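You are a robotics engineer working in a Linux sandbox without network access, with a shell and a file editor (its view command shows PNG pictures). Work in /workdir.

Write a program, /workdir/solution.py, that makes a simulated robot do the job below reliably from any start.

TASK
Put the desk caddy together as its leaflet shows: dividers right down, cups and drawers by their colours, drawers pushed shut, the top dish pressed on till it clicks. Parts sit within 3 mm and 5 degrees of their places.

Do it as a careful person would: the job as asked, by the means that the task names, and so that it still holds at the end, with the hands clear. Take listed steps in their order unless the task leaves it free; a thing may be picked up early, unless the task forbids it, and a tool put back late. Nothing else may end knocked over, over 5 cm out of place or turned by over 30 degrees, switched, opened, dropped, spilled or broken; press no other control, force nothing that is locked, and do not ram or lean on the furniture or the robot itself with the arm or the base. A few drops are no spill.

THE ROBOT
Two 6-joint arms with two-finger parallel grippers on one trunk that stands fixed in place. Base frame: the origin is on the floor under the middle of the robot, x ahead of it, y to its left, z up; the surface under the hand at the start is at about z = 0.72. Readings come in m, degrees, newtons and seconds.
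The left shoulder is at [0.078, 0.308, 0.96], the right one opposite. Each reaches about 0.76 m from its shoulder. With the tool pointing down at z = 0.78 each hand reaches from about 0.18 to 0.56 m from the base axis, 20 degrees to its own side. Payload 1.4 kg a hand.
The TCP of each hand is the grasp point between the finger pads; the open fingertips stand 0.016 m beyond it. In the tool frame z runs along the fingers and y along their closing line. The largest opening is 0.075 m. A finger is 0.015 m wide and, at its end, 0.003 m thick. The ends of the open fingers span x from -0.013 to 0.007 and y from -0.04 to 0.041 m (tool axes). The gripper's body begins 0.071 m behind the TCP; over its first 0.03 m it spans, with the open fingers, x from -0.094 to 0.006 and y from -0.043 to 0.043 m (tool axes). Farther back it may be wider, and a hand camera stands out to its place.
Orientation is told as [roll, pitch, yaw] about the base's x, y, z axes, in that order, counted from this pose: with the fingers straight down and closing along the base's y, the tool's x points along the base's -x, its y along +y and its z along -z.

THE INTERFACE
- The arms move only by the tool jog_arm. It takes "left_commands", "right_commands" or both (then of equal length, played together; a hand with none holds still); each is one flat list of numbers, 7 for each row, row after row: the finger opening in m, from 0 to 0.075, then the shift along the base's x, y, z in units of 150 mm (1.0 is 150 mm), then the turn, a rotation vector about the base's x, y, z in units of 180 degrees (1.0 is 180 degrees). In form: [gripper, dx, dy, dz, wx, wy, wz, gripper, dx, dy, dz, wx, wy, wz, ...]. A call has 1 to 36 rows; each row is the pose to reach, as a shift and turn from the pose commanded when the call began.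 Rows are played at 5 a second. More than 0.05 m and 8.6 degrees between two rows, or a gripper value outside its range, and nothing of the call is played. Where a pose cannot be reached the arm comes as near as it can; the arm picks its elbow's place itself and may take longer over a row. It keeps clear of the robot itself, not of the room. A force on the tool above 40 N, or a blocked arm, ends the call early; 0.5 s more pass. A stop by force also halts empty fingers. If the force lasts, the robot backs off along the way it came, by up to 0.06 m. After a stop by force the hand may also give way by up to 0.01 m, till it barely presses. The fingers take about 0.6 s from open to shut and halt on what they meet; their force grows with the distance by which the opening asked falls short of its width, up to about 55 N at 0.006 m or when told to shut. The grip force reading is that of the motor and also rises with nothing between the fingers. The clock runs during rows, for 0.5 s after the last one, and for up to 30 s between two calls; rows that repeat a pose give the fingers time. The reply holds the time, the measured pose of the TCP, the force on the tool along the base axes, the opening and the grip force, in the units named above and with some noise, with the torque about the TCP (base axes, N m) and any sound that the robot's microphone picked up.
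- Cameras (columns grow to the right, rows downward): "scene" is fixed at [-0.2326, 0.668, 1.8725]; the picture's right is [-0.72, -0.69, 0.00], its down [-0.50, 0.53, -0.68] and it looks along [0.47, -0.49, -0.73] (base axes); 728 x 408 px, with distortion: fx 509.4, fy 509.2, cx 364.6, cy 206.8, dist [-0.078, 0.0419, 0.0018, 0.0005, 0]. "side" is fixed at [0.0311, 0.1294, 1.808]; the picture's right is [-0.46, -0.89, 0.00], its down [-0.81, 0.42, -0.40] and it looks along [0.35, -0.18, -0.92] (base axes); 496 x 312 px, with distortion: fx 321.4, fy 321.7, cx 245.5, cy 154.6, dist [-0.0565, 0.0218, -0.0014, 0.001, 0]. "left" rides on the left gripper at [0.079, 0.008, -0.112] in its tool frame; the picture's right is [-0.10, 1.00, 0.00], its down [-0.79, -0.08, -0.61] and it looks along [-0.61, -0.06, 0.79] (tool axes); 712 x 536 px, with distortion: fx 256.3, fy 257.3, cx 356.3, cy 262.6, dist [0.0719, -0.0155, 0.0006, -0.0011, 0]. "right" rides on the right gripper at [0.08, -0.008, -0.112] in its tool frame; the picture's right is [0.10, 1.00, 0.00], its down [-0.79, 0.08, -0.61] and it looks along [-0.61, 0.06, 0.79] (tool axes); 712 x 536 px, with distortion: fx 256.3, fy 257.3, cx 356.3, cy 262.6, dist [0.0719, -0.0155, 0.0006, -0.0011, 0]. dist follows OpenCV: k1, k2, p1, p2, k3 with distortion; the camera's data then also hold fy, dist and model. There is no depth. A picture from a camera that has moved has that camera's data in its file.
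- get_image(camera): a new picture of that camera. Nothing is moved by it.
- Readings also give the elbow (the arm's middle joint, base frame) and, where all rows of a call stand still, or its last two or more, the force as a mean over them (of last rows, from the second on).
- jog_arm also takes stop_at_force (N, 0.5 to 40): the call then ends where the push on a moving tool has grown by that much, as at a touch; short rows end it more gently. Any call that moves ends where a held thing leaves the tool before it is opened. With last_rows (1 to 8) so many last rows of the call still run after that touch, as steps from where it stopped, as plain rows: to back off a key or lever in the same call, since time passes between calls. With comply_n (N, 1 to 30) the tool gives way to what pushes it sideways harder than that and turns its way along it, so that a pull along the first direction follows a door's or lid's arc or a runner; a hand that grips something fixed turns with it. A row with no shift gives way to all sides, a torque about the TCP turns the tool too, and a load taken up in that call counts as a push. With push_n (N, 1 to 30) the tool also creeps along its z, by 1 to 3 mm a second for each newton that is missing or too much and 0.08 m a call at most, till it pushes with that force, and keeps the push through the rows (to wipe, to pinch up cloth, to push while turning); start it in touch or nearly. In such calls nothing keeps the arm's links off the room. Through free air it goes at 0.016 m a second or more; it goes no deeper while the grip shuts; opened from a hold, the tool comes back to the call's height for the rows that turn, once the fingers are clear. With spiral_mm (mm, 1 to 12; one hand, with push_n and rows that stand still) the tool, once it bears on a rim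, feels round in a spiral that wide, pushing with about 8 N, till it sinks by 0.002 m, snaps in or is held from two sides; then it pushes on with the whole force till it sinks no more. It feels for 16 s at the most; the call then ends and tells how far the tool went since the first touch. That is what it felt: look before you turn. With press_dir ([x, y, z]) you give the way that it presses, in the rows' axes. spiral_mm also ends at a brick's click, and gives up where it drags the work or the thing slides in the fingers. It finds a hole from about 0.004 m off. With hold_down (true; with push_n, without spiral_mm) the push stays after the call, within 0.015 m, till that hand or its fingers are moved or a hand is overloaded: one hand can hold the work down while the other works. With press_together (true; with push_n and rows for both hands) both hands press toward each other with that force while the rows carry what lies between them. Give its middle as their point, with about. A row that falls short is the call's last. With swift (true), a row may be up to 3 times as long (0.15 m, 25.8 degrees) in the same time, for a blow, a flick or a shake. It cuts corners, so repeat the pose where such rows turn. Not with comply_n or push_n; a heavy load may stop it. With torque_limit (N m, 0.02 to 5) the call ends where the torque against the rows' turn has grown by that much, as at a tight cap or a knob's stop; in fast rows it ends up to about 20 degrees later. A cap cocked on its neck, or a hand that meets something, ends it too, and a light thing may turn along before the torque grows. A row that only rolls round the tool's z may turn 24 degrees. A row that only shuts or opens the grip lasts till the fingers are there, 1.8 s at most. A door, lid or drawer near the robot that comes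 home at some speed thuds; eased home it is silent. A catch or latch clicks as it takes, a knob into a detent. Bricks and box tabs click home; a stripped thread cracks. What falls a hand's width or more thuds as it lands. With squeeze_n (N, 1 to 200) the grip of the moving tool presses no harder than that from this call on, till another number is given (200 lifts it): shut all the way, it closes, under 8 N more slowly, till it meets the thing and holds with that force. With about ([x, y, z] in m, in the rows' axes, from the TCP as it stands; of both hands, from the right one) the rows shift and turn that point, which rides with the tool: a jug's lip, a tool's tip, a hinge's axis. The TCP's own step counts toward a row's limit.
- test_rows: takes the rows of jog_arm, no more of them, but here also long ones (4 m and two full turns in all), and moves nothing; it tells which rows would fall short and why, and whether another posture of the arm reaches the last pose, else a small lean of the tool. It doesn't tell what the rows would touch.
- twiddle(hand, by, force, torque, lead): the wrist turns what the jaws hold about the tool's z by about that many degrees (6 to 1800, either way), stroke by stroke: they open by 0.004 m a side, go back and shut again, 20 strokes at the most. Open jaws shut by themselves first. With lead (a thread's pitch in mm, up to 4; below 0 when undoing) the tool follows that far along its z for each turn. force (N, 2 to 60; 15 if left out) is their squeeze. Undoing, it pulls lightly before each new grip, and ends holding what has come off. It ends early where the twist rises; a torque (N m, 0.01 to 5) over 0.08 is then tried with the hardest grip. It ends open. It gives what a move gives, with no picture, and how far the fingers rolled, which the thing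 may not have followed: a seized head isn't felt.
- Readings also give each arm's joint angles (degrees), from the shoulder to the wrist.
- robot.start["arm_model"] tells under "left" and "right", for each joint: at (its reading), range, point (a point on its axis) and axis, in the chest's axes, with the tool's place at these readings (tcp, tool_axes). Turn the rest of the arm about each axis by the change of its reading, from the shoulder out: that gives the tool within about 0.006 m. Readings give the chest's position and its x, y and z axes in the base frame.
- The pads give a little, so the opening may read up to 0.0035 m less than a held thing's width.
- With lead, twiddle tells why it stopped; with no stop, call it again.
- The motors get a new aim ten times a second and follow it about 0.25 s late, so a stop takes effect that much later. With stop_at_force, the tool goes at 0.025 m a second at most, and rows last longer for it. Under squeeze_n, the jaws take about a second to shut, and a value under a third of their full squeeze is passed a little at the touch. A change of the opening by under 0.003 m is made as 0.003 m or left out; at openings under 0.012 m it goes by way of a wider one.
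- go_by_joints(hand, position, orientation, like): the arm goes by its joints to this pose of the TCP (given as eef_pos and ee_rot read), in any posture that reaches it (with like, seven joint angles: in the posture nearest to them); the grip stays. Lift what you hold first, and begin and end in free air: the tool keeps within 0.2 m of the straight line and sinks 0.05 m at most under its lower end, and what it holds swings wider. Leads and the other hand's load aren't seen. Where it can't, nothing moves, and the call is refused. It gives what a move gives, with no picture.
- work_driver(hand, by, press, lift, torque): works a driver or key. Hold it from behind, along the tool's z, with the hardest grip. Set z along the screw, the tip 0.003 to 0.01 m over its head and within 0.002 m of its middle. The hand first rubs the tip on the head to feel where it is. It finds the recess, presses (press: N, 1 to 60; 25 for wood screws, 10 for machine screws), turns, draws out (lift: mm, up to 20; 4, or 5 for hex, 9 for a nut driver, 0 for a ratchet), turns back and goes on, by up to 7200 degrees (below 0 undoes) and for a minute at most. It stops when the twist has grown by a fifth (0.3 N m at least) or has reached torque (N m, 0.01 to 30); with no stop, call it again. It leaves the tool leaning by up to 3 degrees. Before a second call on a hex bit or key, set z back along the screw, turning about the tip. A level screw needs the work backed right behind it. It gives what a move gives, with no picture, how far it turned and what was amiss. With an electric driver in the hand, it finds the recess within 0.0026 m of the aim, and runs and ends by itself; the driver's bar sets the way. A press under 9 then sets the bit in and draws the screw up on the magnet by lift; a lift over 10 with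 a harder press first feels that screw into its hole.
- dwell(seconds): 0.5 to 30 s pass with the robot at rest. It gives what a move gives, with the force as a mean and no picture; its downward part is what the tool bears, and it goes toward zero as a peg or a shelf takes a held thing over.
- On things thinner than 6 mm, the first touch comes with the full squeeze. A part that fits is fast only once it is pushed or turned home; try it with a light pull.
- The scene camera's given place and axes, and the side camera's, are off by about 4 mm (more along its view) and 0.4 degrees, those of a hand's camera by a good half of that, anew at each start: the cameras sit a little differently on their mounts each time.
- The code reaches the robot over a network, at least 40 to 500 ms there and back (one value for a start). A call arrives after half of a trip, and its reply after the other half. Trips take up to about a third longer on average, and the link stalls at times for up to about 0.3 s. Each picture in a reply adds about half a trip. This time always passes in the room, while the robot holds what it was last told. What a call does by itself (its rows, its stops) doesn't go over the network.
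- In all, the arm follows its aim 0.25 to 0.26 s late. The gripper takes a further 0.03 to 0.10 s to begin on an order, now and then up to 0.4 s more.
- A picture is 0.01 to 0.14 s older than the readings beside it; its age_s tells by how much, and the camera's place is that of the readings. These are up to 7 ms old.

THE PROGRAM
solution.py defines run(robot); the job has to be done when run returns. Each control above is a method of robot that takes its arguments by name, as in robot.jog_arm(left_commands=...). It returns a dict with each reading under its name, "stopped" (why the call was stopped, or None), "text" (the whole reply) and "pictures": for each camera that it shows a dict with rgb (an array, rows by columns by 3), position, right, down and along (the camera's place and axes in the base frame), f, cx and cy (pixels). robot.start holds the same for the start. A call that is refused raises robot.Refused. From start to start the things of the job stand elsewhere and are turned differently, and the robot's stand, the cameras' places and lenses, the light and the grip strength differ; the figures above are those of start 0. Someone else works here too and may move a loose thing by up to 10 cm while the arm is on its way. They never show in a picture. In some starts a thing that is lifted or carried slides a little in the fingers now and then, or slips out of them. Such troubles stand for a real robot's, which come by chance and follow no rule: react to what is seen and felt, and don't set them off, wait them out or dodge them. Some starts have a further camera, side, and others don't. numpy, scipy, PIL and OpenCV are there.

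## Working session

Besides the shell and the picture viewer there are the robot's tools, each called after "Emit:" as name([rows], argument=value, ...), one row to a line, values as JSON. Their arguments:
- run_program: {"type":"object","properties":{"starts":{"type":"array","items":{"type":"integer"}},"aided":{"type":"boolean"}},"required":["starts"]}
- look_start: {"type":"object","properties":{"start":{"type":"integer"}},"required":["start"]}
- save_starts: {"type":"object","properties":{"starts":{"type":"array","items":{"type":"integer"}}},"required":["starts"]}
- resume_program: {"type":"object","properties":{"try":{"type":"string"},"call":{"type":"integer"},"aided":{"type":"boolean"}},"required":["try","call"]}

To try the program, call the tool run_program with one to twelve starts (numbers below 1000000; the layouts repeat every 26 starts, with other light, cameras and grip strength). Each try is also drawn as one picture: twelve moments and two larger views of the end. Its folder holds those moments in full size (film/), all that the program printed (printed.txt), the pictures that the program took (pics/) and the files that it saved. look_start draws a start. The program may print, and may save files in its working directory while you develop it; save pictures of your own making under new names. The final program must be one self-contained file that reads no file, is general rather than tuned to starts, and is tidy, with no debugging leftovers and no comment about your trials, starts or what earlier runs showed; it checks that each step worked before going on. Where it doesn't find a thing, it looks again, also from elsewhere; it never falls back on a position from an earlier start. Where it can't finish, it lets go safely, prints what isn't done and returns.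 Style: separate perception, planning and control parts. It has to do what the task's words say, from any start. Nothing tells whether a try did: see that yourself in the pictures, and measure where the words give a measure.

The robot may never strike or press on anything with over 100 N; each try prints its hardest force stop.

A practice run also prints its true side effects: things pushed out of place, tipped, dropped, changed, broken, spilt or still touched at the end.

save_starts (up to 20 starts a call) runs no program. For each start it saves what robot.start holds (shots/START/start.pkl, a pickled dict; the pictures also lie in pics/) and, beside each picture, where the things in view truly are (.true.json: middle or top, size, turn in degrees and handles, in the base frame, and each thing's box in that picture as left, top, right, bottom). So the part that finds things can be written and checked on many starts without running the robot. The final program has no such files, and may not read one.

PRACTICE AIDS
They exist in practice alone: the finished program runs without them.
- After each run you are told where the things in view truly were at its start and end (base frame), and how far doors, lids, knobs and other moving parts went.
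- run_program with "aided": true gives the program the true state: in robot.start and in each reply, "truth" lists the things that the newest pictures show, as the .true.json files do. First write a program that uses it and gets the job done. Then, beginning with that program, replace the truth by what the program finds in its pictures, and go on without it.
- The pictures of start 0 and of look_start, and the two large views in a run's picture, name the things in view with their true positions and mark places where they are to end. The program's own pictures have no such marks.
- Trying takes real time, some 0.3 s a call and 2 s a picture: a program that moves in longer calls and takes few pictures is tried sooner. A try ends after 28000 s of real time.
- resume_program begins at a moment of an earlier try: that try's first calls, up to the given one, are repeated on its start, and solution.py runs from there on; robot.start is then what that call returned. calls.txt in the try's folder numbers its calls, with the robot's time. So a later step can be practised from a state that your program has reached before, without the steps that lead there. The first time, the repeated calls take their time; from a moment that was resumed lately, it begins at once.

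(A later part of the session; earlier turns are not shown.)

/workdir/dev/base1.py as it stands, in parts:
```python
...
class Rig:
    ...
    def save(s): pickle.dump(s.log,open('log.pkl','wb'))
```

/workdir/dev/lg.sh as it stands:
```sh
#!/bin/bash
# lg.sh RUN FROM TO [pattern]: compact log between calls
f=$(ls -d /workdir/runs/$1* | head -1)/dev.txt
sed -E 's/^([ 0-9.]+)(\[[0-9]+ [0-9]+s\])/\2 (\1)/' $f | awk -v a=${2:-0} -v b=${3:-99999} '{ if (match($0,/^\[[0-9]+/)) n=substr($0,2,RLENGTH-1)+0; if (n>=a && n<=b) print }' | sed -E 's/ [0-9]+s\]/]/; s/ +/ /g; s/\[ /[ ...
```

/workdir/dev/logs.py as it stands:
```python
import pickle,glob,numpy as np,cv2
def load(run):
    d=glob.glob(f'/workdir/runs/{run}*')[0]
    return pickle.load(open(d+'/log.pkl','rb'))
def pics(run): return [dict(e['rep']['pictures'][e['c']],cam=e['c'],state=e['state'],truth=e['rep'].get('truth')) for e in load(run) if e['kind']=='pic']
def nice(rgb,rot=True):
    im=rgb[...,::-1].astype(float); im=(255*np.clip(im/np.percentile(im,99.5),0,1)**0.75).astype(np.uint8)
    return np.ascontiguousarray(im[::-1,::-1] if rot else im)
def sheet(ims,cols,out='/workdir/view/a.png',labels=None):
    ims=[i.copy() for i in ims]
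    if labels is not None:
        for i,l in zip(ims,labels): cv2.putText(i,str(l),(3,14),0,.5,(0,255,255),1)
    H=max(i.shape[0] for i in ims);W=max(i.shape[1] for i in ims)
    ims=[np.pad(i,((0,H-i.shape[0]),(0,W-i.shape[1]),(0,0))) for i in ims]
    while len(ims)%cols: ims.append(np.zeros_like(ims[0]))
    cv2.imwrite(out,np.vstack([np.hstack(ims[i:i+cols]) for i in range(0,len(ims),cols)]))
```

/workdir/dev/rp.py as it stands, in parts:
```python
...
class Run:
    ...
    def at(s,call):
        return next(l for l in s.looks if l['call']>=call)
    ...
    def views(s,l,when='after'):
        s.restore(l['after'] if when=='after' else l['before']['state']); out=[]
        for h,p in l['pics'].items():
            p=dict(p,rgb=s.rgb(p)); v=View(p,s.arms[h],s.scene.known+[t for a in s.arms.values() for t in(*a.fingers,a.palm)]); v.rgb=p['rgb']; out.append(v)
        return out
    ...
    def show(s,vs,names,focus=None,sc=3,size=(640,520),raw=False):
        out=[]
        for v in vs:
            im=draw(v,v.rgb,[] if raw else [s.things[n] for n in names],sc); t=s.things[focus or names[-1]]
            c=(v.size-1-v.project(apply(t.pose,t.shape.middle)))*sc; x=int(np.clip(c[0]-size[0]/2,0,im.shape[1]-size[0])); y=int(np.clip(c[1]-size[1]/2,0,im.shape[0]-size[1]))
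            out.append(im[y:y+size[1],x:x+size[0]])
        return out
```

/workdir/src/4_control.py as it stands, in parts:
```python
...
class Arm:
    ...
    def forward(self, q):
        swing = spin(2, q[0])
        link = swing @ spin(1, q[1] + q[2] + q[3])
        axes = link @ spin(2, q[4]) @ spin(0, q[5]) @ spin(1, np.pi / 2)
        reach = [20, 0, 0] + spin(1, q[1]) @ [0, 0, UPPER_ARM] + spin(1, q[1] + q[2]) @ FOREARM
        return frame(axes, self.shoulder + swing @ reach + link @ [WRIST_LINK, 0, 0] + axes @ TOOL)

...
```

```bash
cd /workdir; dev/lg.sh 025_start39 485 999; echo; dev/lg.sh 025_start47 190 999
```

```text
[485] grasp top dish lean 0 tilt 16.0 ease 64.4
[488] look drawers=0.65/227 top dis=0.83/179
[490] look drawers=0.66/233 top dis=0.82/202
[492] look drawers=0.70/222 top dis=0.81/219
[494] look drawers=0.72/170 top dis=0.78/228
[495] gripped 52.6 [2.2 0.6 0.6 0 0 -0]
[499] look body=0.73/802 top dis=0.50/202 moved [-1.3 2.4 1.5 0.7 -0.3 -0.1] body [-1.1 6 -0.5] | [1.9 -10.1 38.5 0 -0.1 0.2] true [2.2 -9.5 38] yaw 0
[502] look body=0.72/818 top dis=0.48/215 body [-1 1.5 0] | [3.3 -2.3 19.6 -0.4 0.8 -0.1] true [4 -1.5 19] yaw -1
[505] ( 3.4 1.3 0.9) way [0 0.7 2] [1.2 0.1 2.4 0.1 0.4 0.1]
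[506] way [0 -3 -3] [2.3 1 6.1 0.8 -0.1 0.1]
[507] bottom [2.2 -3.1 1 0.6 -0.1 0.1]
[514] look body=0.72/851 top dis=0.54/220 moved [-0.8 2.8 3 2.8 0 0.1] | [-0.8 2.8 3 2.8 0 0.1] true [-0.1 2.4 3] yaw 0 tilt 3
[516] press 12 [2.3 -1.4 -1.5 0.6 0.8 -0.1]
[517] press 20 [6.3 -1.5 1.1 0.6 1.6 0]
[518] press 28 [11.4 -1 7.7 0.4 2.6 0.1]
[519] press 34 [13.6 -2 9.5 0.8 2.8 0.2]
[523] look body=0.73/861 top dis=0.50/165 moved [0.1 1.8 -1.3 1.3 -0.4 -0.4] body [1.9 -2.7 0] | [0.1 1.8 1.7 1.3 -0.4 -0.4] true [-1.1 2.4 3] yaw 0 tilt 3
[523] SEATED? top dish 2.5 1.4 true [-1.1 2.4 3] yaw 0 tilt 3
[523] SETBACK the top dish is not right home
[531] look body=0.71/482
[534] look body=0.73/795 top dis=0.58/245 moved [-1 2.4 1.2 2.4 -0.4 0.1] body [-0.8 1.5 -0.1] | [-1 2.4 2.9 2.4 -0.4 0.1] true [-1.1 2.4 3] yaw 0 tilt 3
[534] SEATED? top dish 3.9 2.4 true [-1.1 2.4 3] yaw 0 tilt 3
[536] grasp top dish lean 0 tilt 16.0 ease 25.0
[539] look body=0.71/411 top dis=0.56/159 body [-1.5 4.4 -0.1] | [-1.1 2.5 3.2 2.5 -0.4 0.4] true [-1.1 2.4 3] yaw 0 tilt 3
[541] look body=0.70/415 top dis=0.55/199 moved [-0.1 -2.9 0.9 0.7 0.1 -0.2] body [-1.7 1.8 0.2] | [-1.2 -0.4 3.9 3.2 -0.3 0.2] true [-1.1 2.4 3] yaw 0 tilt 3
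[544] look body=0.69/429 top dis=0.59/208 moved [0 2.5 -0.4 -0.7 -0.1 -0.1] body [1.6 -4.1 0] | [-1.1 2.1 3.7 2.4 -0.3 0] true [-1.1 2.4 3] yaw 0 tilt 3
[546] look body=0.67/455 top dis=0.54/194 body [1.5 -2 -0.2] | [-1.1 2.7 3.5 3.2 -0.2 0.2] true [-1.1 2.4 3] yaw 0 tilt 3
[552] gripped 52.6 [1.4 -0.8 0.4 0 0 -0]
[555] look body=0.71/824 top dis=0.46/224 moved [-1.6 0.1 2.6 0.1 0.2 0.1] | [-1.9 -0.4 13.8 2.5 0.3 0.2] true [-2 -0.6 13] yaw 0 tilt 3
[558] ( 2.2 2.7 0.7) way [0 -3 0] [1.6 3.4 5.5 0.9 -0.2 -0.1]
[559] way [0 -3 -3] [0.9 3.4 7.3 1 -0.5 0.1]
[562] look body=0.69/799 top dis=0.57/217 moved [0.2 -1.1 -0.7 -2.6 -0.3 -0] | [1 -4 5.8 -2.2 -1.1 -0.3] true [1 -3.6 9] yaw 0 tilt 1
[566] ( 4.2 1.0 1.3 0.5) way [0 -3 -0.7] [1.3 1.9 0.9 0.5 -0.4 -0.1]
[567] way [0 -3 -3] [1.1 1.9 1.8 0.4 -0.4 -0.1]
[568] bottom [1.3 -1.8 -2.8 0.3 -0.5 -0.1]
[575] look body=0.72/898 top dis=0.53/183 moved [1.1 0 -0.1 -1.7 -1.3 -0.6] body [0.8 -0.4 0] | [1.1 0 -0.1 -1.7 -1.3 -0.6] true [-0.1 2.4 3] yaw 0 tilt 3
[577] press 12 [2.2 -0.9 -2.2 0.3 0.6 -0]
[578] press 20 [5.7 -0.3 0.4 0.4 1.5 0.1]
[579] press 28 [11.6 -0.3 7.1 0.3 2.4 0.2]
[580] press 34 [13.4 -0.6 9.1 0.6 2.8 0.1]
[584] look body=0.73/875 top dis=0.52/154 moved [0.3 1.6 2.5 2.1 -0.4 -0.2] body [1.2 -2.2 0] | [0.3 1.6 2.5 2.1 -0.4 -0.2] true [-0.1 2.4 3] yaw 0 tilt 3
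[584] SEATED? top dish 3.0 2.2 true [-0.1 2.4 3] yaw 0 tilt 3
[584] SETBACK the top dish is not right home
[592] look body=0.72/488
[595] look body=0.72/848 top dis=0.48/215 moved [1 -0.4 -3.4 -2.4 -1.8 -0.6] body [-0.8 1.7 -0.1] | [1 -0.4 -1 -2.4 -1.8 -0.6] true [-0.1 2.4 3] yaw 0 tilt 3
[595] SEATED? top dish 1.4 3.1 true [-0.1 2.4 3] yaw 0 tilt 3
[595] grasp top dish lean 0 tilt 16.0 ease 13.8
[598] look body=0.69/420 top dis=0.46/140 body [-3.5 5.8 -0] | [0.9 -0.7 -1.3 -2.8 -2 -0.8] true [-0.1 2.4 3] yaw 0 tilt 3
[600] look body=0.70/446 top dis=0.45/162 moved [0.8 0 -0.8 -0.7 -0.5 -0.5] | [1.7 -0.7 -2.1 -3.5 -2.5 -1.3] true [-0.1 2.4 3] yaw 0 tilt 3
[602] look body=0.69/470 top dis=0.49/194 body [-0.5 1.7 -0] | [1.5 -0.9 -1.3 -3.3 -3 -1.3] true [-0.1 2.4 3] yaw 0 tilt 3
[604] look body=0.67/477 top dis=0.53/188 | [2 -0.5 -1.7 -2.9 -3.5 -1.6] true [-0.1 2.4 3] yaw 0 tilt 3
[607] gripped 52.6 [-1.4 0.4 -4 0 0 -0]
[610] look body=0.74/776 top dis=0.50/214 moved [-1.1 2.3 4.5 6.4 -0.1 1.1] body [2.4 -2.2 -0.1] | [-1.6 1.9 20.9 3.4 -3.9 -0.1] true [-3 1.4 20] yaw 0 tilt 6
[610] ( 3.0) SETBACK the left arm cannot reach a pose
[617] look body=0.77/373
[622] look body=0.74/777 top dis=0.50/202 moved [-0.4 -0.4 -0.8 -0.9 -0.2 0.5] | [-2.6 -8.9 34.6 3.1 -2.1 -0] true [-2.8 -9.6 35] yaw 0 tilt 4
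[622] SETBACK the left arm cannot reach a pose
[628] look body=0.77/374
[631] look body=0.73/780 top dis=0.50/203 body [-1.1 1.8 -0] | [0.4 -8.4 37.5 3.5 -1.6 -0.4] true [0.1 -8.6 38] yaw -1 tilt 4
[631] SETBACK the left arm cannot reach a pose
[637] look body=0.76/369
[642] look body=0.73/790 top dis=0.50/203 body [-0.1 -2.3 0.1] | [-2.9 -6.8 36.1 3.9 -1.8 -0.3] true [-2.9 -7.6 36] yaw -1 tilt 5
[642] SETBACK the left arm cannot reach a pose
[647] look body=0.74/571 red dra=0.67/16 body [2.6 -5.3 0.2] | [-0.1 -0.3 0 -0.1 0 -0] true [-0.9 0.4 0.2] yaw 0
[647] SEATED? red drawer 0.3 0.1 true [-0.9 0.4 0.2] yaw 0
[650] look body=0.73/562 yellow =0.60/14 body [1.4 -0.8 -0.1] | [0 -0.2 0 -0.1 0 0] true [0.1 0.4 0.2] yaw 0
[650] SEATED? yellow drawer 0.2 0.1 true [0.1 0.4 0.2] yaw 0
[653] look body=0.73/558 green d=0.54/11 body [0.9 -0.7 -0] | [-0.1 0.2 0.1 -0.1 0 -0] true [0.1 0.4 0.2] yaw 0
[653] SEATED? green drawer 0.2 0.1 true [0.1 0.4 0.2] yaw 0
[664] END cpu 80.9

[194] look body=0.66/1012 right c=0.65/101 | [0.1 0.3 -0.1 -0.4 0.6 0.2] true [1 0 0] yaw 0
[194] SEATED? right cross divider 0.4 0.7 true [1 0 0] yaw 0
[194] grasp blue cup lean 0 tilt 24.0 ease 8.1
[197] look divider=0.59/270 blue cu=0.56/100
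[199] look divider=0.57/308 blue cu=0.57/105
[201] look divider=0.58/344 blue cu=0.57/114
[203] look divider=0.56/374 blue cu=0.49/152
[204] gripped 53.3 [2.1 -0.6 1.8 0 0 0]
[208] look body=0.73/680 blue cu=0.59/142 moved [-0.5 1.8 4.5 1 1.7 -0.2] body [0.4 3.5 -0] | [-1 -9 120.6 3.5 3 0.3] true [2 -12.2 120] yaw 0 tilt 4
[208] SETBACK the right arm cannot reach a pose
[214] look body=0.64/362
[217] look body=0.74/693 blue cu=0.58/155 body [0.7 2.3 -0] | [-0.1 -10 105.7 2.4 1.7 0.1] true [2 -12.2 105] yaw 0 tilt 2
[217] SETBACK the right arm cannot reach a pose
[223] look body=0.65/356
[228] look body=0.72/714 blue cu=0.60/156 body [0.7 -1.2 -0] | [-0.3 -9.1 106.3 2.6 1.5 0.7] true [1 -12.2 106] yaw 0 tilt 2
[228] SETBACK the right arm cannot reach a pose
[234] look body=0.64/365
[237] look body=0.73/699 blue cu=0.58/161 body [1.6 0.8 -0.4] | [0.2 -8.8 98.4 2.8 1.2 0.6] true [2 -11.2 98] yaw 0 tilt 2
[237] SETBACK the right arm cannot reach a pose
[243] look body=0.65/366
[248] look body=0.72/709 blue cu=0.60/156 body [0.3 -1.7 0.1] | [-0.5 -8.1 107.3 2.8 1.7 0.6] true [1 -11.2 107] yaw 0 tilt 3
[248] SETBACK the right arm cannot reach a pose
[254] look body=0.63/379
[257] look body=0.73/699 blue cu=0.58/159 body [1.4 0.6 -0.3] | [-0.6 -7.1 101.8 3.2 1.4 0.7] true [1 -10.2 101] yaw 0 tilt 3
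[257] SETBACK the right arm cannot reach a pose
[268] END cpu 41.4
```

```bash
cd /workdir; for s in 38 40 41 42 43 44 45 46 48 49; do echo == $s; n=$(grep -m1 "grasp top dish" runs/025_start$s/dev.txt | grep -o "^\[[0-9]*" | tr -d '['); W=150 dev/lg.sh 025_start$s $((n+12)) 999 "way|bottom|SEATED. top|SETBACK|REPLY|grasp" | head -24; done
```

```text
== 38
[537] ( 1.7 1.3 1.1 1.2 1.3 1.2) way [0 0.7 2] [1.5 -1.3 1.2 -0.2 -0.2 -0.1]
[538] way [0 -3 -3] [2.1 2.1 4.2 0.8 -0.7 -0.1]
[539] bottom [2.7 -2.2 0.7 0.6 -0.8 -0.3]
[549] REPLY None ['heard: snap'] [0.3, -0.4, 21.2] 0.0 [519 40.7 828.6]
[553] SEATED? top dish 0.5 0.6 true [0 -0.1 0] yaw 0
== 40
[503] ( 1.5 1.3 1.7 1.0) way [0 0.7 2] [1.4 2 3 0.5 -0.1 -0]
[504] way [0 -3 -3] [2.4 4.8 6.8 1.4 -0.7 -0.1]
[508] ( 1.0) way [0 -3 -1.2] [2.6 4.9 7.2 1.1 -0.6 -0.2]
[512] ( 0.9) way [0 -1.2 1] [1.1 4.5 3.3 0.6 -0.2 -0]
[513] way [0 -3 -3] [1.4 5.5 5.8 1.4 -0.5 -0]
[514] bottom [1.2 1.9 2.2 1.5 -0.3 -0.1]
[530] SEATED? top dish 2.5 1.8 true [0 2 3] yaw 0 tilt 3
[530] SETBACK the top dish is not right home
[543] SEATED? top dish 1.5 2.5 true [0 2 3] yaw 0 tilt 3
[543] grasp top dish lean 0 tilt 16.0 ease 12.0
[558] ( 4.4 0.5) way [0 -3 -3] [0.8 3.9 3.8 1 -0.4 -0]
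[559] bottom [0.8 0.1 -0.8 1 -0.1 -0.1]
[575] SEATED? top dish 7.8 0.6 true [-3 4 6] yaw 0
[575] SETBACK the top dish is not right home
[586] SEATED? top dish 7.6 1.4 true [-3 4 6] yaw 0
[586] grasp top dish lean 0 tilt 16.0 ease 10.8
[601] ( 5.8 0.8) way [0 0.7 2] [0.4 2.1 2.9 0.7 -0.4 -0]
[602] way [0 -3 -3] [0.3 5.3 6.2 1.3 -0.3 -0.1]
[603] bottom [0.3 2 1.9 1.4 -0.2 -0]
[619] SEATED? top dish 2.8 1.3 true [-1 3 3] yaw 0 tilt 3
[619] SETBACK the top dish is not right home
[632] SEATED? top dish 3.1 0.7 true [-1 3 3] yaw 0 tilt 3
[632] grasp top dish lean 0 tilt 16.0 ease 18.5
[650] ( 1.7 1.3 0.4) way [0 0.7 2] [2.2 1.7 4.2 0.7 -0.5 -0.2]
== 41
[544] ( 1.7 0.3) way [0 0.7 2] [0.6 3 5.1 0.7 -0.4 -0.1]
[545] way [0 -3 -3] [2.5 5.8 9.4 1.7 -0.5 -0.2]
[549] ( 0.8) way [0 -0.5 1.4] [0.9 3 4.9 0.4 -0.2 -0.2]
[550] way [0 -3 -3] [1 5.5 8.9 1.7 -0.4 0.1]
[554] ( 0.8) way [0 -1.3 0.9] [2.1 4.3 5 0.8 -0.4 0.1]
[555] way [0 -3 -3] [2.7 4.2 8.3 1.2 -0.6 -0]
[560] ( 3.3 0.9) way [0 0.7 2] [1.4 1.8 4.1 0.3 -0.1 -0.1]
[561] way [0 -3 -3] [1.6 5.4 8.9 1.4 -0.5 -0.1]
[566] ( 1.3 0.9) way [0 -1.3 0.9] [1.1 3.9 5.5 1 -0.1 -0.1]
[567] way [0 -3 -3] [1.7 5.1 8.8 1.3 -0.4 -0.2]
[572] ( 1.4 0.7) way [0 -1.5 0.8] [1.5 3.1 4.8 0.7 -0.4 -0.1]
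[573] way [0 -3 -3] [1.6 3.4 8 1.2 -0.4 -0.1]
[578] ( 2.8 0.2) way [0 0.7 2] [2.5 2.5 4.5 0.3 -0.1 0]
[579] way [0 -3 -3] [2.5 5.8 8.8 1.6 -0.7 0]
[588] ( 3.1 1.8 1.1 1.2 1.6 1.1) way [0 -1.5 0.8] [-0.5 1.9 4.9 0.4 -0.2 -0.2]
[589] way [0 -3 -3] [-0.2 3.1 8.3 1.1 -0.3 -0.2]
[598] ( 4.6 1.8 1.7 1.8 1.5 1.4) way [0 -2.4 0.3] [2.4 4.2 4.2 0.9 -0.3 -0.3]
[599] way [0 -3 -3] [1.8 3.2 4.3 0.9 -0.2 0.2]
[600] bottom [2 -0.4 0.2 0.6 -0.2 0.2]
[616] SEATED? top dish 5.0 3.0 true [0.9 1.6 3] yaw 0 tilt 6
[616] SETBACK the top dish is not right home
[627] SEATED? top dish 5.2 0.8 true [0.9 1.6 3] yaw 0 tilt 6
[627] grasp top dish lean 0 tilt 16.0 ease 18.3
[643] ( 4.3 0.8) way [0 0.7 2] [0.4 1.4 3.7 0.1 0.1 -0.1]
== 42
[493] ( 1.6 1.6 0.9) way [0 0.7 2] [1.3 1.2 4.1 0.3 -0.2 0.2]
[494] way [0 -3 -3] [3 4.2 8.2 1.3 -0.7 -0]
[499] ( 1.7 0.3) way [0 -2.6 0.2] [1.6 5.7 4.4 1 -0.1 -0.1]
[500] way [0 -3 -3] [1.5 4.7 6.3 1.3 -0.3 -0]
[501] bottom [1.7 1.3 2.5 1.2 -0.2 -0.1]
[517] SEATED? top dish 2.2 2.4 true [0 3 3] yaw 0 tilt 3
[517] SETBACK the top dish is not right home
[528] SEATED? top dish 1.4 4.2 true [0 3 3] yaw 0 tilt 3
[528] grasp top dish lean 0 tilt 16.0 ease 38.5
[549] ( 6.6 1.4 0.7) way [0 -3 -0.4] [3.7 5 7.6 1.2 -0.6 -0.3]
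[557] ( 7.4 1.6 1.0 1.0 0.6) way [0 0.7 2] [0.6 1.5 1.7 0.4 -0.3 -0.1]
[558] way [0 -3 -3] [0.8 4.5 5.8 1 -0.3 0.2]
[559] bottom [0.6 1.2 1.7 1 -0.1 0.1]
[569] REPLY None ['heard: snap'] [-1.3, -0.7, 19.9] 0.0 [514.9 62.4 830.9]
[573] SEATED? top dish 1.5 0.3 true [0 0 0] yaw 0
== 43
[500] ( 1.0 1.0) way [0 0.7 2] [0.2 -0.1 0.5 0 -0.1 0.2]
[501] way [0 -3 -3] [1.5 2.8 5 0.7 -0.2 0]
[502] bottom [2 -0.9 0.8 0.5 -0.1 -0.1]
[512] REPLY None ['heard: snap'] [-1.0, 0.5, 19.8] 0.0 [508.4 66.4 829.2]
[516] SEATED? top dish 0.3 0.2 true [0 0.4 0] yaw 0
== 44
[465] ( 0.9) way [0 0.7 2] [0 -0.6 0.1 -0.4 0.1 -0.1]
[466] way [0 -3 -3] [1.2 2.3 5 0.8 -0.4 0.1]
[467] bottom [1.5 -1.9 0.9 0.6 -0.3 -0.1]
[476] REPLY None ['heard: snap'] [-1.8, -0.1, 12.3] 0.0 [514.6 63.8 831.5]
[480] SEATED? top dish 0.6 0.5 true [0 -0.4 0] yaw 0
== 45
[530] ( 1.4 1.0) way [0 0.7 2] [1.5 -0.1 4.5 0.1 -0.2 -0.2]
[531] way [0 -3 -3] [-0.2 2.8 4.9 0.7 -0.2 0]
[532] bottom [-0.3 -1.1 0.7 0.6 -0.4 -0.1]
[542] REPLY None ['heard: snap'] [-0.7, 0.4, 21.1] 0.0 [518 58.9 829.9]
[546] SEATED? top dish 1.3 0.2 true [0 0 0] yaw -1
== 46
[512] ( 1.7 0.4) way [0 0.7 2] [1.3 1.9 3.5 0.4 -0.1 -0.3]
[513] way [0 -3 -3] [2.4 4.9 6.5 1.5 -0.2 0]
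[517] ( 0.7) way [0 -3 -1.5] [2.8 4.7 7 1 -0.8 -0]
[522] ( 1.5 0.7) way [0 -2 0.6] [0.3 1.8 1.1 0.2 -0.1 -0.1]
[523] way [0 -3 -3] [0.6 2.5 4.4 0.7 -0.1 -0.1]
[524] bottom [0.2 -1 0.2 0.6 0 -0.1]
[533] REPLY None ['heard: snap'] [0.9, -0.6, 14.6] 0.0 [519.2 40.4 833.4]
[537] SEATED? top dish 0.8 0.6 true [0 0.6 0] yaw 0
== 48
[526] ( 1.5 1.5 0.6) way [0 0.7 2] [0.3 1.1 2.5 0.1 -0.1 -0.1]
[527] way [0 -3 -3] [1.9 3.7 5.6 1.2 -0.3 -0.1]
[528] bottom [1.5 0.4 1.1 1.1 -0.2 -0.1]
[537] REPLY None ['heard: snap'] [-2.5, 0.6, 12.1] 0.0 [519.6 72.6 831.1]
[541] SEATED? top dish 0.5 0.3 true [0.9 0.3 0] yaw 0
== 49
[485] ( 0.8) way [0 0.7 2] [0.4 2.4 2.6 0.5 -0.1 0.1]
[486] way [0 -3 -3] [0.9 5.3 5.5 1.3 -0.4 -0]
[487] bottom [0.8 2.1 1.1 1.4 -0.3 0]
[503] SEATED? top dish 1.6 1.3 true [0.8 2.9 3] yaw 0 tilt 3
[503] SETBACK the top dish is not right home
[514] SEATED? top dish 2.1 3.9 true [0.8 2.9 3] yaw 0 tilt 3
[514] grasp top dish lean 0 tilt 21.0 ease 24.5
[529] ( 3.3 0.8) way [0 0.7 2] [0.5 2.4 2.3 0.4 -0.1 -0.1]
[530] way [0 -3 -3] [1.8 4.6 6.3 1.1 -0.5 0.1]
[531] bottom [1.4 1.2 1.7 0.6 -0.2 0.1]
[547] SEATED? top dish 1.1 1.6 true [-0.2 2.9 3] yaw 0 tilt 3
[547] SETBACK the top dish is not right home
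[560] SEATED? top dish 4.2 2.3 true [-0.2 2.9 3] yaw 0 tilt 3
[560] grasp top dish lean 0 tilt 21.0 ease 38.9
[580] ( 1.6 0.2) way [0 0.7 2] [1.7 2.2 3.5 0.5 -0.3 -0.1]
[581] way [0 -3 -3] [1.2 2.9 7.1 0.9 -0.5 0]
[586] ( 2.0 0.8) way [0 -3 -0.9] [0.7 4.2 4.1 1 -0.4 -0]
[587] way [0 -3 -3] [0.7 4 5.1 1.1 -0.4 -0]
[588] bottom [0.2 0.9 1.3 1 -0.4 -0]
[598] REPLY None ['heard: snap'] [-1.7, -0.2, 20.2] 0.0 [518 54.5 829.1]
[602] SEATED? top dish 0.8 1.1 true [0.9 0.3 0] yaw -1
```

```bash
cd /workdir; for s in 38 41 42 45 48; do echo == $s; grep -n SETBACK runs/025_start$s/dev.txt | grep -v "top dish" | cut -c1-150; done; dev/lg.sh 025_start38 100 150; dev/lg.sh 025_start41 70 110
```

```text
== 38
72:[148 306s] SETBACK the tall long divider was not seen in the body
== 41
39:[80 159s] SETBACK the low long divider was not seen in the body
147:[292 483s] SETBACK the left arm stopped: stopped in row 4 (left hand): the held thing left the tool; the commanded pose is now the measured one
213:[441 697s] SETBACK the green drawer is not where it was
== 42
51:[109 217s] SETBACK the fingers met something near the tall long divider
== 45
182:[354 592s] SETBACK the left arm stopped: stopped in row 5 (left hand): the held thing left the tool; the commanded pose is now the measured one
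== 48
185:[373 656s] SETBACK the yellow drawer is not where it was
[100] look body=0.72/558 low lon=0.49/138 | [0.5 -2.2 45.3 -0.8 -0.3 0.1] true [-0.1 -2.5 45] yaw 0 tilt 1
[106] ( 3.0 3.3 4.0 1.4 2.8 2.7) way [-0.9 0 36.6] [0.8 -0.2 -0.3 0.1 -0.1 -0.4]
[107] way [-0.4 0 24.6] [-0.6 -0.7 -0.5 0.1 0.1 -0.1]
[108] way [-0.2 0 12.6] [0.1 -0.2 0.8 0.2 0.1 -0.1]
[109] way [0 0 0.6] [1 -0.2 -0.1 0 0 -0.2]
[110] way [0 0 -3] [-0.1 -0.5 3 0 0.1 0]
[111] bottom [1.3 -0.7 -0.8 0.3 -0.4 -0]
[116] look body=0.71/583 low lon=0.31/130 | [0 0 -0.3 0 0 0] true [-0.2 -0.5 0] yaw 0
[116] SEATED? low long divider 0.3 0.1 true [-0.2 -0.5 0] yaw 0
[116] grasp tall long divider lean 12 tilt 25.0 ease 5.4
[119] look divider=0.54/228 tall lo=0.81/109
[121] look divider=0.52/228 tall lo=0.83/111
[123] look divider=0.51/248 tall lo=0.79/127
[125] look divider=0.53/190 tall lo=0.66/141
[126] gripped 3.7 [-1.3 1.4 0.2 0 0 0]
[130] look body=0.73/576 tall lo=0.70/141 moved [-2 -1.1 -6.9 -0.2 2.8 0] body [-1.4 -2.6 0] | [8.3 2.9 91.1 -0.3 2.2 0] true [10.1 2.7 91] yaw 0 tilt 2
[133] look body=0.74/570 tall lo=0.57/135 | [1.3 -3.5 72.1 -0.3 0 0] true [1.2 -3.5 72] yaw 0
[136] ( 4.4 2.1 0.8) way [-2 0 61.5] [1.5 -1.2 -3.4 -0.5 -0.4 0.1]
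[137] way [-1 0 49.5] [1.4 0.3 -3.9 0 -0.3 -0.1]
[138] way [-0.4 0 37.5] [0.5 1.2 -1 0.1 0.1 -0]
[139] way [-0.3 0 25.5] [0.4 2.1 -4.2 0.5 0.1 -0.1]
[140] way [-0.2 0 13.5] [0.2 1.7 1 0.3 0.1 -0.1]
[141] way [0 0 1.5] [-0.3 2 1.8 0.2 0.1 -0.2]
[142] way [0 0 -3] [-0.3 2.6 0.3 0.5 0.1 -0.1]
[143] bottom [0.9 3 -3.6 0.6 0 -0.1]
[148] look body=0.69/598 tall lo=0.24/152 | [0 0 0 0 0 -0] true [-0.8 0.5 0] yaw 0
[148] SETBACK the tall long divider was not seen in the body
[70] way [-1 0 38] [0.4 -0.3 -2 0.1 0 0]
[71] way [-0.4 0 26] [0 -0.2 -1.2 -0.1 -0.1 -0.1]
[72] way [-0.2 0 14] [0 0.1 0.3 0.2 0.1 -0.1]
[73] way [0 0 2] [0.1 -0.1 -0.3 0.1 0 -0.1]
[74] way [0 0 -3] [-0.9 0.7 3.2 0.1 0.3 -0.1]
[75] bottom [-0.6 0.4 -0.2 0.1 0.3 -0.1]
[80] look body=0.72/606 low lon=0.23/166 | [0 0 0 0 0 0] true [-0.7 0.7 0] yaw 0
[80] SETBACK the low long divider was not seen in the body
[87] look body=0.76/266
[90] look body=0.71/609 low lon=0.33/158 body [-1.8 -0.4 -0] | [-0.2 0.3 0.1 -0.5 0 -0.1] true [-0.7 0.7 0] yaw 0
[90] SEATED? low long divider 0.4 0.5 true [-0.7 0.7 0] yaw 0
[90] grasp tall long divider lean 8 tilt 18.0 ease 14.9
[93] look divider=0.55/227 tall lo=0.78/110
[95] look divider=0.51/232 tall lo=0.80/120
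[97] look divider=0.50/226 tall lo=0.82/132
[99] look divider=0.47/224 tall lo=0.80/139
[100] gripped 2.6 [-1.3 -1 1.3 0 0 0]
[104] look body=0.74/607 tall lo=0.56/130 moved [0.5 0.9 2.2 0 -0.2 -0.2] | [6 -0.2 109.6 -0.2 -0.6 -0] true [6.2 0 109] yaw 0 tilt 1
[107] look body=0.77/560 tall lo=0.53/141 | [4.5 -3.3 70.2 -0.7 -0.3 0] true [4.6 -3.2 70] yaw 0 tilt 1
[109] ( 4.1 0.7) way [-2 0 61.5] [0.5 -2.3 -0.4 -0.2 -0.2 -0]
[110] way [-1 0 49.5] [-0.4 -0.8 8.2 -0.1 0.3 -0.1]
```

```bash
cd /workdir/dev; cat off.py | head -40; cat > t40.py <<'E'
exec(open('/workdir/dev/rp.py').read())
ims=[]
for run,call,n in (('025_start41',80,'low long divider'),('025_start38',148,'tall long divider')):
    R=Run(run); l=R.at(call); vs=R.views(l)
    ims.append(np.hstack(R.show(vs,[n],sc=2,size=(700,480))))
Image.fromarray(np.vstack(ims)).save('/workdir/view/a.png')
E
OMP_NUM_THREADS=1 python3 t40.py
```

```text
"""offline helpers"""
import sys,glob,pickle,time; sys.path.insert(0,'/workdir/dev')
import logs
for f in sorted(glob.glob('/workdir/src/[1-9]_*.py')): exec(compile(open(f).read(),f,'exec'))
np.set_printoptions(precision=2,suppress=True,linewidth=200)
TN={'caddy body':'body','caddy dividers tray':'dividers tray','caddy drawers tray':'drawers tray','blue pen cup':'blue cup','pink clip cup':'pink cup','red caddy drawer':'red drawer','yellow caddy drawer':'yellow drawer','green caddy drawer':'green drawer','caddy top dish':'top dish'}
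def tpose(t):
    M=at(t['centre'][0]*1e3,t['centre'][1]*1e3,t['foot_top_z'][0]*1e3,yaw=t['yaw'])
    return M@at(0,7) if 'caddy drawer' in t['name'] and 'tray' not in t['name'] else M
def truths(log):
    out={}
    for e in log:
        for t in e['rep'].get('truth') or []:
            if 'yaw' in t and 'foot_top_z' in t: out[TN.get(t['name'],t['name'])]=tpose(t)
    return out
def draw(view,rgb,things,s=2,crop=None):
    im=rgb[...,::-1].astype(float); im=(255*np.clip(im/np.percentile(im,99.5),0,1)**0.75).astype(np.uint8)
    im=cv2.resize(im,None,fx=s,fy=s,interpolation=cv2.INTER_CUBIC)
    for t in things:
        o=Outline(view,[t],4)
        if not len(o): continue
        pl,st=o.find_steps(np.zeros(len(o)),3,3); _,_,lk=attract(pl,st,np.zeros(len(o)),1.)
        for u,l,w in zip(np.round((o.pixels+.5)*s-.5).astype(int),lk,o.worth): im[u[1]:u[1]+1+(s>1),u[0]:u[0]+1+(s>1)]=(0,255,0) if l>.4 else (0,0,255) if w>.45 else (255,0,255)
    return np.ascontiguousarray(im[::-1,::-1])
class Own:
    def __init__(s,p):
        st=p['state']; h=p['cam']; s.base=at(*np.array(st[h+'_eef_pos'])*1e3,*st[h+'_ee_rot'])@FINGERS_DOWN; s.mount=inv(s.base)@camera_pose(p); s.local=np.eye(4)
        s.hands=[Thing('hand',Shape([finger_corners(k)],False),COLOURS['black'],s,at(y=k*37.5)) for k in(-1,1)]+[Thing('hand',Shape([box(-97,10,-68,68,-110,-58)],False),COLOURS['black'],s)]
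    pose=property(lambda s:s.base@s.local); camera=property(lambda s:s.pose@s.mount)
```

View /workdir/view/a.png

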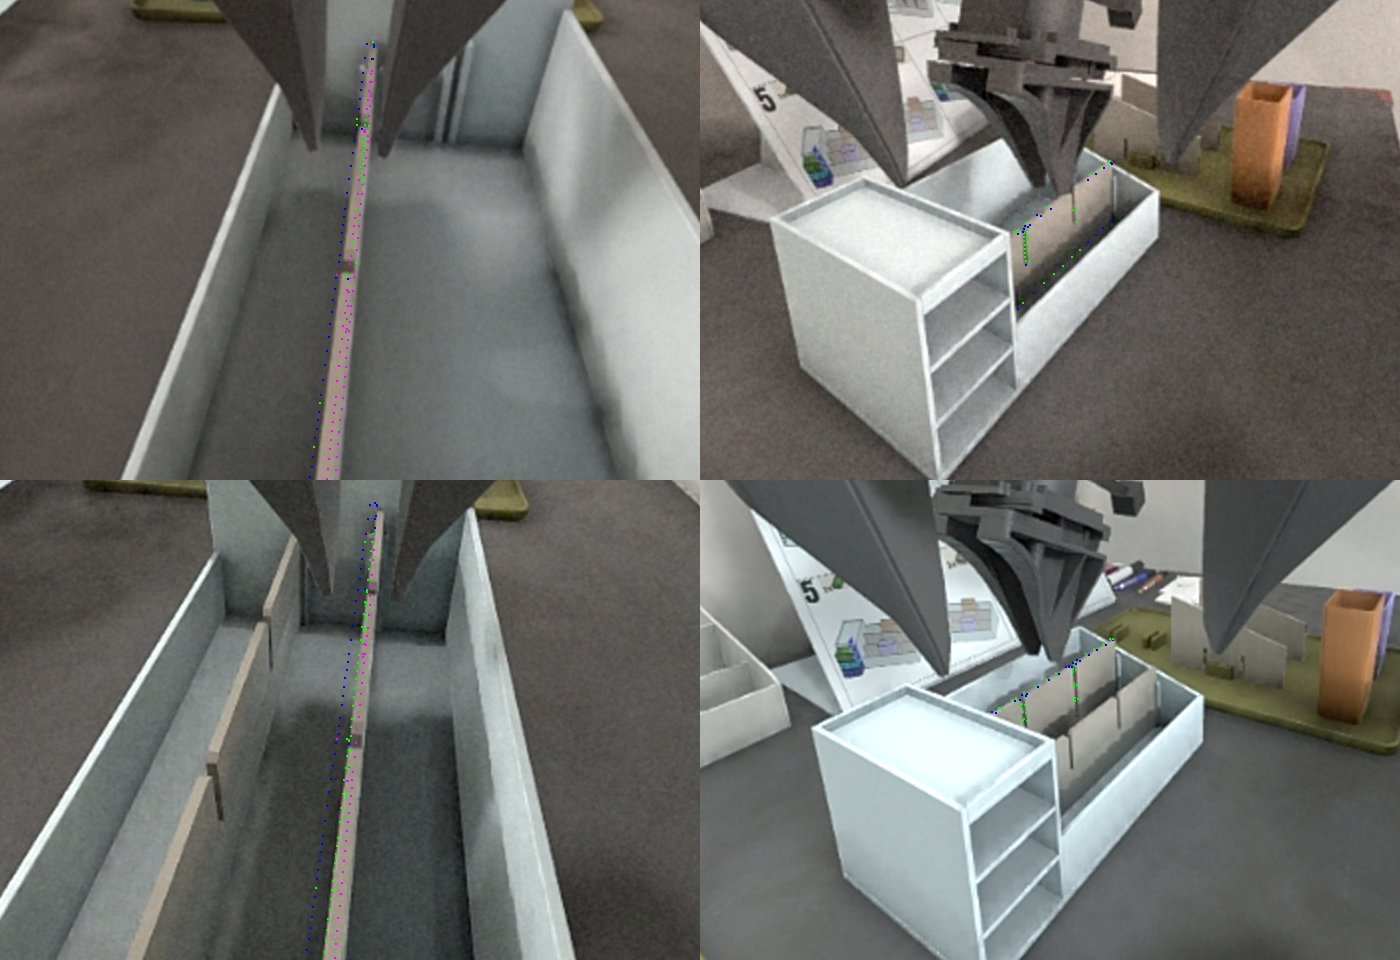

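```bash
cd /workdir; dev/lg.sh 025_start41 275 345; echo; dev/lg.sh 025_start45 340 400; grep -n "^29[0-3]\|^ *29[0-3]" runs/025_start41/calls.txt | cut -c1-200
```

```text
[277] look body=0.66/838 pink cu=0.44/128 | [0.1 -0.3 -0.1 -0.1 0.1 0.2] true [0.3 -0.7 0] yaw 0
[277] SEATED? pink cup 0.3 0.3 true [0.3 -0.7 0] yaw 0
[279] grasp red drawer lean 0 tilt 30.0 ease 36.7
[282] look drawers=0.62/391 red dra=0.80/161
[284] look drawers=0.57/433 red dra=0.79/152
[286] look drawers=0.51/407 red dra=0.79/128
[288] look drawers=0.48/338 red dra=0.73/163
[290] gripped 52.5 [-0.3 0.4 0 0 0 -0]
[292] REPLY stopped in row 4 (left hand): the held thing left the tool; the commanded pose is now the measured one [] [0.8, 0.2, -0.5] 37.6 [375.3 288.5 787.9]
[292] SETBACK the left arm stopped: stopped in row 4 (left hand): the held thing left the tool; the commanded pose is now the measured one
[300] look body=0.57/296
[303] look drawers=0.63/155
[304] seek red drawer True [427.5 283.4 724 0 0 -93.7]
[305] grasp red drawer lean 0 tilt 30.0 ease 33.2
[308] look drawers=0.60/281 red dra=0.78/168 moved [-0.8 0.9 -0.4 0 0 0.1]
[310] look drawers=0.56/293 red dra=0.78/153
[312] look drawers=0.46/380 red dra=0.78/140
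[315] look drawers=0.39/335 red dra=0.73/171
[317] gripped 52.5 [0.1 -0.1 0.4 0 0 -0]
[321] look body=0.67/467 red dra=0.64/221 body [1.5 -0.1 0.2] | [-5.6 -152.5 7.7 -0.9 1 -0.2] true [-5.8 -151.9 6.2] yaw 0 tilt 1
[324] look body=0.68/500 red dra=0.65/224 | [0.6 -134.7 4.2 -0.6 0.1 -0.1] true [0.7 -133.8 3.2] yaw 0
[329] ( 1.8 1.6 0.9) look body=0.70/496 red dra=0.63/226 | [-0.4 -121.8 4.9 -0.7 -0.1 -0.1] true [-0.9 -121.9 4.2] yaw 0
[329] way [0 -119 7] [-0.4 -2.8 -2.1 -0.7 -0.1 -0.1]
[332] look body=0.69/519 red dra=0.61/203 | [0.1 -110.9 1.1 -0.2 0.4 -0.4] true [0.5 -110.6 0.2] yaw 0
[332] way [0 -107 2] [0.1 -3.9 -0.9 -0.2 0.4 -0.4]
[335] look body=0.70/525 red dra=0.60/160 | [-0.2 -97.3 0.4 0 -0.1 0.1] true [-0.3 -97.6 0.2] yaw 0
[335] way [0 -95 0.8] [-0.2 -2.3 -0.4 0 -0.1 0.1]
[338] look body=0.70/523 red dra=0.59/150 | [-0.1 -84.7 0.3 0.1 0 -0.2] true [0 -85.4 0.2] yaw 0
[338] way [0 -83 0.8] [-0.1 -1.7 -0.5 0.1 0 -0.2]
[341] look body=0.71/510 red dra=0.58/141 | [0.3 -73 0.4 0.1 0.1 0.1] true [0.3 -73.3 0.2] yaw 0
[341] way [0 -71 0.8] [0.3 -2 -0.4 0.1 0.1 0.1]
[344] look body=0.71/518 red dra=0.55/135 | [-0.5 -65.2 0.9 0 0 -0] true [0.2 -65.2 0.2] yaw 0
[344] way [0 -63 0.8] [-0.5 -2.2 0.1 0 0 -0]
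[344] bottom [-0.5 -65.2 0.9 0 0 -0]

[341] look body=0.68/707 red dra=0.71/62 body [-1.3 1 -0.1] | [0 0 0.1 -0.2 0 0.1] true [0 -1 0.2] yaw 1
[341] SEATED? red drawer 0.1 0.3 true [0 -1 0.2] yaw 1
[341] grasp yellow drawer lean 0 tilt 26.0 ease 38.9
[344] look drawers=0.63/345 yellow =0.78/159
[346] look drawers=0.56/433 yellow =0.77/163
[348] look drawers=0.55/426 yellow =0.79/138
[351] look drawers=0.50/359 yellow =0.73/174
[352] gripped 52.2 [-1 0.6 0.1 0 0 -0]
[354] REPLY stopped in row 5 (left hand): the held thing left the tool; the commanded pose is now the measured one [] [0.6, -1.2, -0.7] 36.5 [339.2 181 787.1]
[354] SETBACK the left arm stopped: stopped in row 5 (left hand): the held thing left the tool; the commanded pose is now the measured one
[362] look body=0.66/269
[365] look drawers=0.66/198
[366] seek yellow drawer True [397.2 181.1 724 0 0 -87.4]
[367] grasp yellow drawer lean 0 tilt 30.0 ease 24.4
[370] look drawers=0.59/333 yellow =0.77/166
[372] look drawers=0.57/344 yellow =0.78/164
[374] look drawers=0.51/372 yellow =0.76/137
[376] look drawers=0.44/364 yellow =0.69/162
[378] gripped 52.4 [-1 -1.7 0.2 0 0 -0]
[382] look body=0.66/489 yellow =0.57/220 body [-0.9 0.2 0.3] | [-2.8 -146.6 8.4 -0.4 0.1 0.7] true [-2 -147 6.2] yaw 1
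[385] look body=0.65/488 yellow =0.58/220 | [-1.4 -138.1 4.5 -0.8 0.3 -0.2] true [-1 -137 2.2] yaw 0 tilt 1
[389] ( 1.8 0.9) look body=0.67/517 yellow =0.57/222 | [-1.1 -122.2 4 -0.4 0.4 0] true [-1 -122 2.2] yaw 0
[389] way [0 -119 7] [-1.1 -3.2 -3 -0.4 0.4 0]
[392] look body=0.68/555 yellow =0.54/183 | [0.3 -109.2 0.8 -0.1 -0.6 -0.2] true [0 -109 0.2] yaw 0
[392] way [0 -107 2] [0.3 -2.2 -1.2 -0.1 -0.6 -0.2]
[395] look body=0.69/571 yellow =0.53/157 | [0.2 -96.6 0.8 -0.2 -0.2 -0.2] true [0 -97 0.2] yaw 0 tilt 1
[395] way [0 -95 0.8] [0.2 -1.6 0 -0.2 -0.2 -0.2]
[398] look body=0.69/580 yellow =0.52/146 | [0 -84.2 0.5 0.5 0.2 -0.1] true [0 -85 0.2] yaw 0 tilt 1
[398] way [0 -83 0.8] [0 -1.2 -0.3 0.5 0.2 -0.1]
290:290 478.9 s jog_arm
291:291 481.4 s jog_arm
292:292 483.1 s jog_arm
293:293 484.3 s jog_arm
```

```bash
cd /workdir; grep -l "left the tool" runs/*/dev.txt; for f in $(grep -l "left the tool" runs/*/dev.txt); do echo $f; grep -E "gripped|left the tool|SETBACK|grasp" $f | grep -B7 -m1 "REPLY.*left the tool" | cut -c1-220; done
```

```text
runs/020_start3/dev.txt
runs/023_start36/dev.txt
runs/025_start41/dev.txt
runs/025_start45/dev.txt
runs/020_start3/dev.txt
[221 466s] gripped 54.0 [-0.7 -0.1 -0.7  0.  -0.  -0. ]
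[287 580s] grasp pink cup lean 0 tilt 14.0 ease 38.1
[298 604s] gripped 53.5 [ 0.4  0.3 -0.3  0.  -0.   0. ]
[320 652s] grasp red drawer lean 0 tilt 30.0 ease 13.1
[325 659s] SETBACK the red drawer is not where it was
[336 686s] grasp red drawer lean 0 tilt 22.0 ease -3.7
[348 707s] gripped 52.2 [-8.1  0.3  3.7  0.   0.  -0. ]
[350 712s]    REPLY stopped in row 8 (left hand): the held thing left the tool; the commanded pose is now the measured one ['stopped in row 8 (left hand): the held thing left the tool; the commanded pose is now the measu
runs/023_start36/dev.txt
[269 583s] gripped 53.5 [-1.3  0.2  0.8 -0.  -0.  -0. ]
[298 644s] grasp red drawer lean 0 tilt 22.0 ease 38.8
[310 666s] gripped 52.4 [-1.1 -0.1  0.8  0.  -0.   0. ]
[311 669s] SETBACK the left arm cannot reach a pose
[318 689s] SETBACK the left arm cannot reach a pose
[325 706s] SETBACK the left arm cannot reach a pose
[332 722s] SETBACK the left arm cannot reach a pose
[334 729s]    REPLY stopped in row 7 (left hand): the held thing left the tool; the commanded pose is now the measured one ['heard: thud'] [-1.7, 0.1, -2.0] 37.5 [343.6 307.4 953.8]
runs/025_start41/dev.txt
[185 315s] gripped 2.0 [ 1.   0.4 -0.3  0.   0.  -0. ]
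[208 350s] grasp blue cup lean 0 tilt 24.0 ease 40.4
[218 365s] gripped 53.5 [ 1.4 -0.7  0.7 -0.   0.   0. ]
[245 405s] grasp pink cup lean 0 tilt 14.0 ease 47.0
[255 422s] gripped 53.5 [ 1.3  1.   0.7 -0.   0.  -0. ]
[279 463s] grasp red drawer lean 0 tilt 30.0 ease 36.7
[290 479s] gripped 52.5 [-0.3  0.4 -0.  -0.   0.  -0. ]
[292 483s]    REPLY stopped in row 4 (left hand): the held thing left the tool; the commanded pose is now the measured one [] [0.8, 0.2, -0.5] 37.6 [375.3 288.5 787.9]
runs/025_start45/dev.txt
[202 357s] gripped 53.4 [-1.4 -1.6 -0.7  0.  -0.   0. ]
[234 404s] grasp pink cup lean 0 tilt 14.0 ease 35.2
[244 421s] gripped 53.2 [ 4.1  0.9  0.7 -0.   0.  -0. ]
[281 488s] grasp red drawer lean 0 tilt 30.0 ease 28.2
[292 504s] gripped 52.4 [-0.8 -0.7  0.7  0.  -0.   0. ]
[341 570s] grasp yellow drawer lean 0 tilt 26.0 ease 38.9
[352 588s] gripped 52.2 [-1.   0.6  0.1  0.  -0.  -0. ]
[354 592s]    REPLY stopped in row 5 (left hand): the held thing left the tool; the commanded pose is now the measured one [] [0.6, -1.2, -0.7] 36.5 [339.2 181.  787.1]
```

```bash
cd /workdir/dev; cat > t41.py <<'E'
exec(open('/workdir/dev/rp.py').read())
for run,a,b in (('020_start3',348,351),('023_start36',310,335),('025_start41',290,293),('025_start45',352,355)):
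    R=Run(run); mv=pickle.load(open(R.dir+'/moves.pkl','rb')); print(run)
    for m in mv:
        if a<=m['call']<=b and m['side']=='left':
            arm=R.arms['left']; p=arm.forward(m['q']+m['offsets']); e=arm.forward(m['rows'][-1]+m['offsets'])
            print(' ',m['call'],round(m['t'],1),len(m['rows']),p[:3,3].round(),'tilt',np.degrees(np.arccos(-p[2,2])).round(),'goal',e[:3,3].round(),'open',round(m['opening'],1))
E
OMP_NUM_THREADS=1 python3 t41.py
```

```text
Traceback (most recent call last):
  File "/workdir/dev/t41.py", line 3, in <module>
    R=Run(run); mv=pickle.load(open(R.dir+'/moves.pkl','rb')); print(run)
                               ~~~~^^^^^^^^^^^^^^^^^^^^^^^^^
FileNotFoundError: [Errno 2] No such file or directory: '/workdir/runs/020_start3/moves.pkl'
```

```bash
cd /workdir/dev; sed -i "s/('020_start3',348,351),//" t41.py; OMP_NUM_THREADS=1 python3 t41.py; ./lg.sh 020_start3 346 352 | cut -c1-400; W=400 ./lg.sh 020_start3 350 350
```

```text
023_start36
  310 666.5 4 [380. 278. 743.] tilt 22.0 goal [382. 278. 744.] open 52.4
  311 669.4 9 [377. 278. 768.] tilt 22.0 goal [382. 278. 773.] open 52.4
  314 674.4 3 [378. 279. 769.] tilt 22.0 goal [377. 278. 768.] open 52.4
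  315 678.3 15 [376. 279. 870.] tilt 21.0 goal [379. 278. 875.] open 52.4
  321 693.9 3 [376. 279. 871.] tilt 21.0 goal [376. 279. 870.] open 52.4
  322 695.5 3 [375. 280. 871.] tilt 21.0 goal [376. 279. 870.] open 52.4
  328 710.2 3 [375. 279. 871.] tilt 21.0 goal [375. 280. 871.] open 52.4
  329 711.9 3 [375. 280. 870.] tilt 21.0 goal [375. 280. 871.] open 52.4
  334 729.0 10 [344. 307. 954.] tilt 11.0 goal [340. 310. 964.] open 37.5
025_start41
  290 478.9 4 [402. 289. 744.] tilt 30.0 goal [404. 289. 742.] open 52.5
  291 481.4 9 [401. 289. 768.] tilt 29.0 goal [406. 288. 773.] open 52.5
  292 483.1 28 [375. 288. 788.] tilt 29.0 goal [329.  71. 749.] open 37.6
025_start45
  352 588.1 4 [372. 179. 746.] tilt 26.0 goal [374. 178. 749.] open 52.2
  353 590.6 9 [370. 179. 769.] tilt 26.0 goal [374. 176. 775.] open 52.2
  354 592.4 19 [339. 181. 787.] tilt 26.0 goal [336.  55. 779.] open 36.5
[348] gripped 52.2 [-8.1 0.3 3.7 0 0 -0]
[350] REPLY stopped in row 8 (left hand): the held thing left the tool; the commanded pose is now the measured one ['stopped in row 8 (left hand): the held thing left the tool; the commanded pose is now the measured one'
[350] SETBACK the left arm stopped: stopped in row 8 (left hand): the held thing left the tool; the commanded pose is now the measured one
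[351] REPLY None ['heard: thud'] [-0.1, -0.2, -0.8] 68.5
[350] REPLY stopped in row 8 (left hand): the held thing left the tool; the commanded pose is now the measured one ['stopped in row 8 (left hand): the held thing left the tool; the commanded pose is now the measured one'] [-1.1, 1.0, -1.2] 37.2
[350] SETBACK the left arm stopped: stopped in row 8 (left hand): the held thing left the tool; the commanded pose is now the measured one
```

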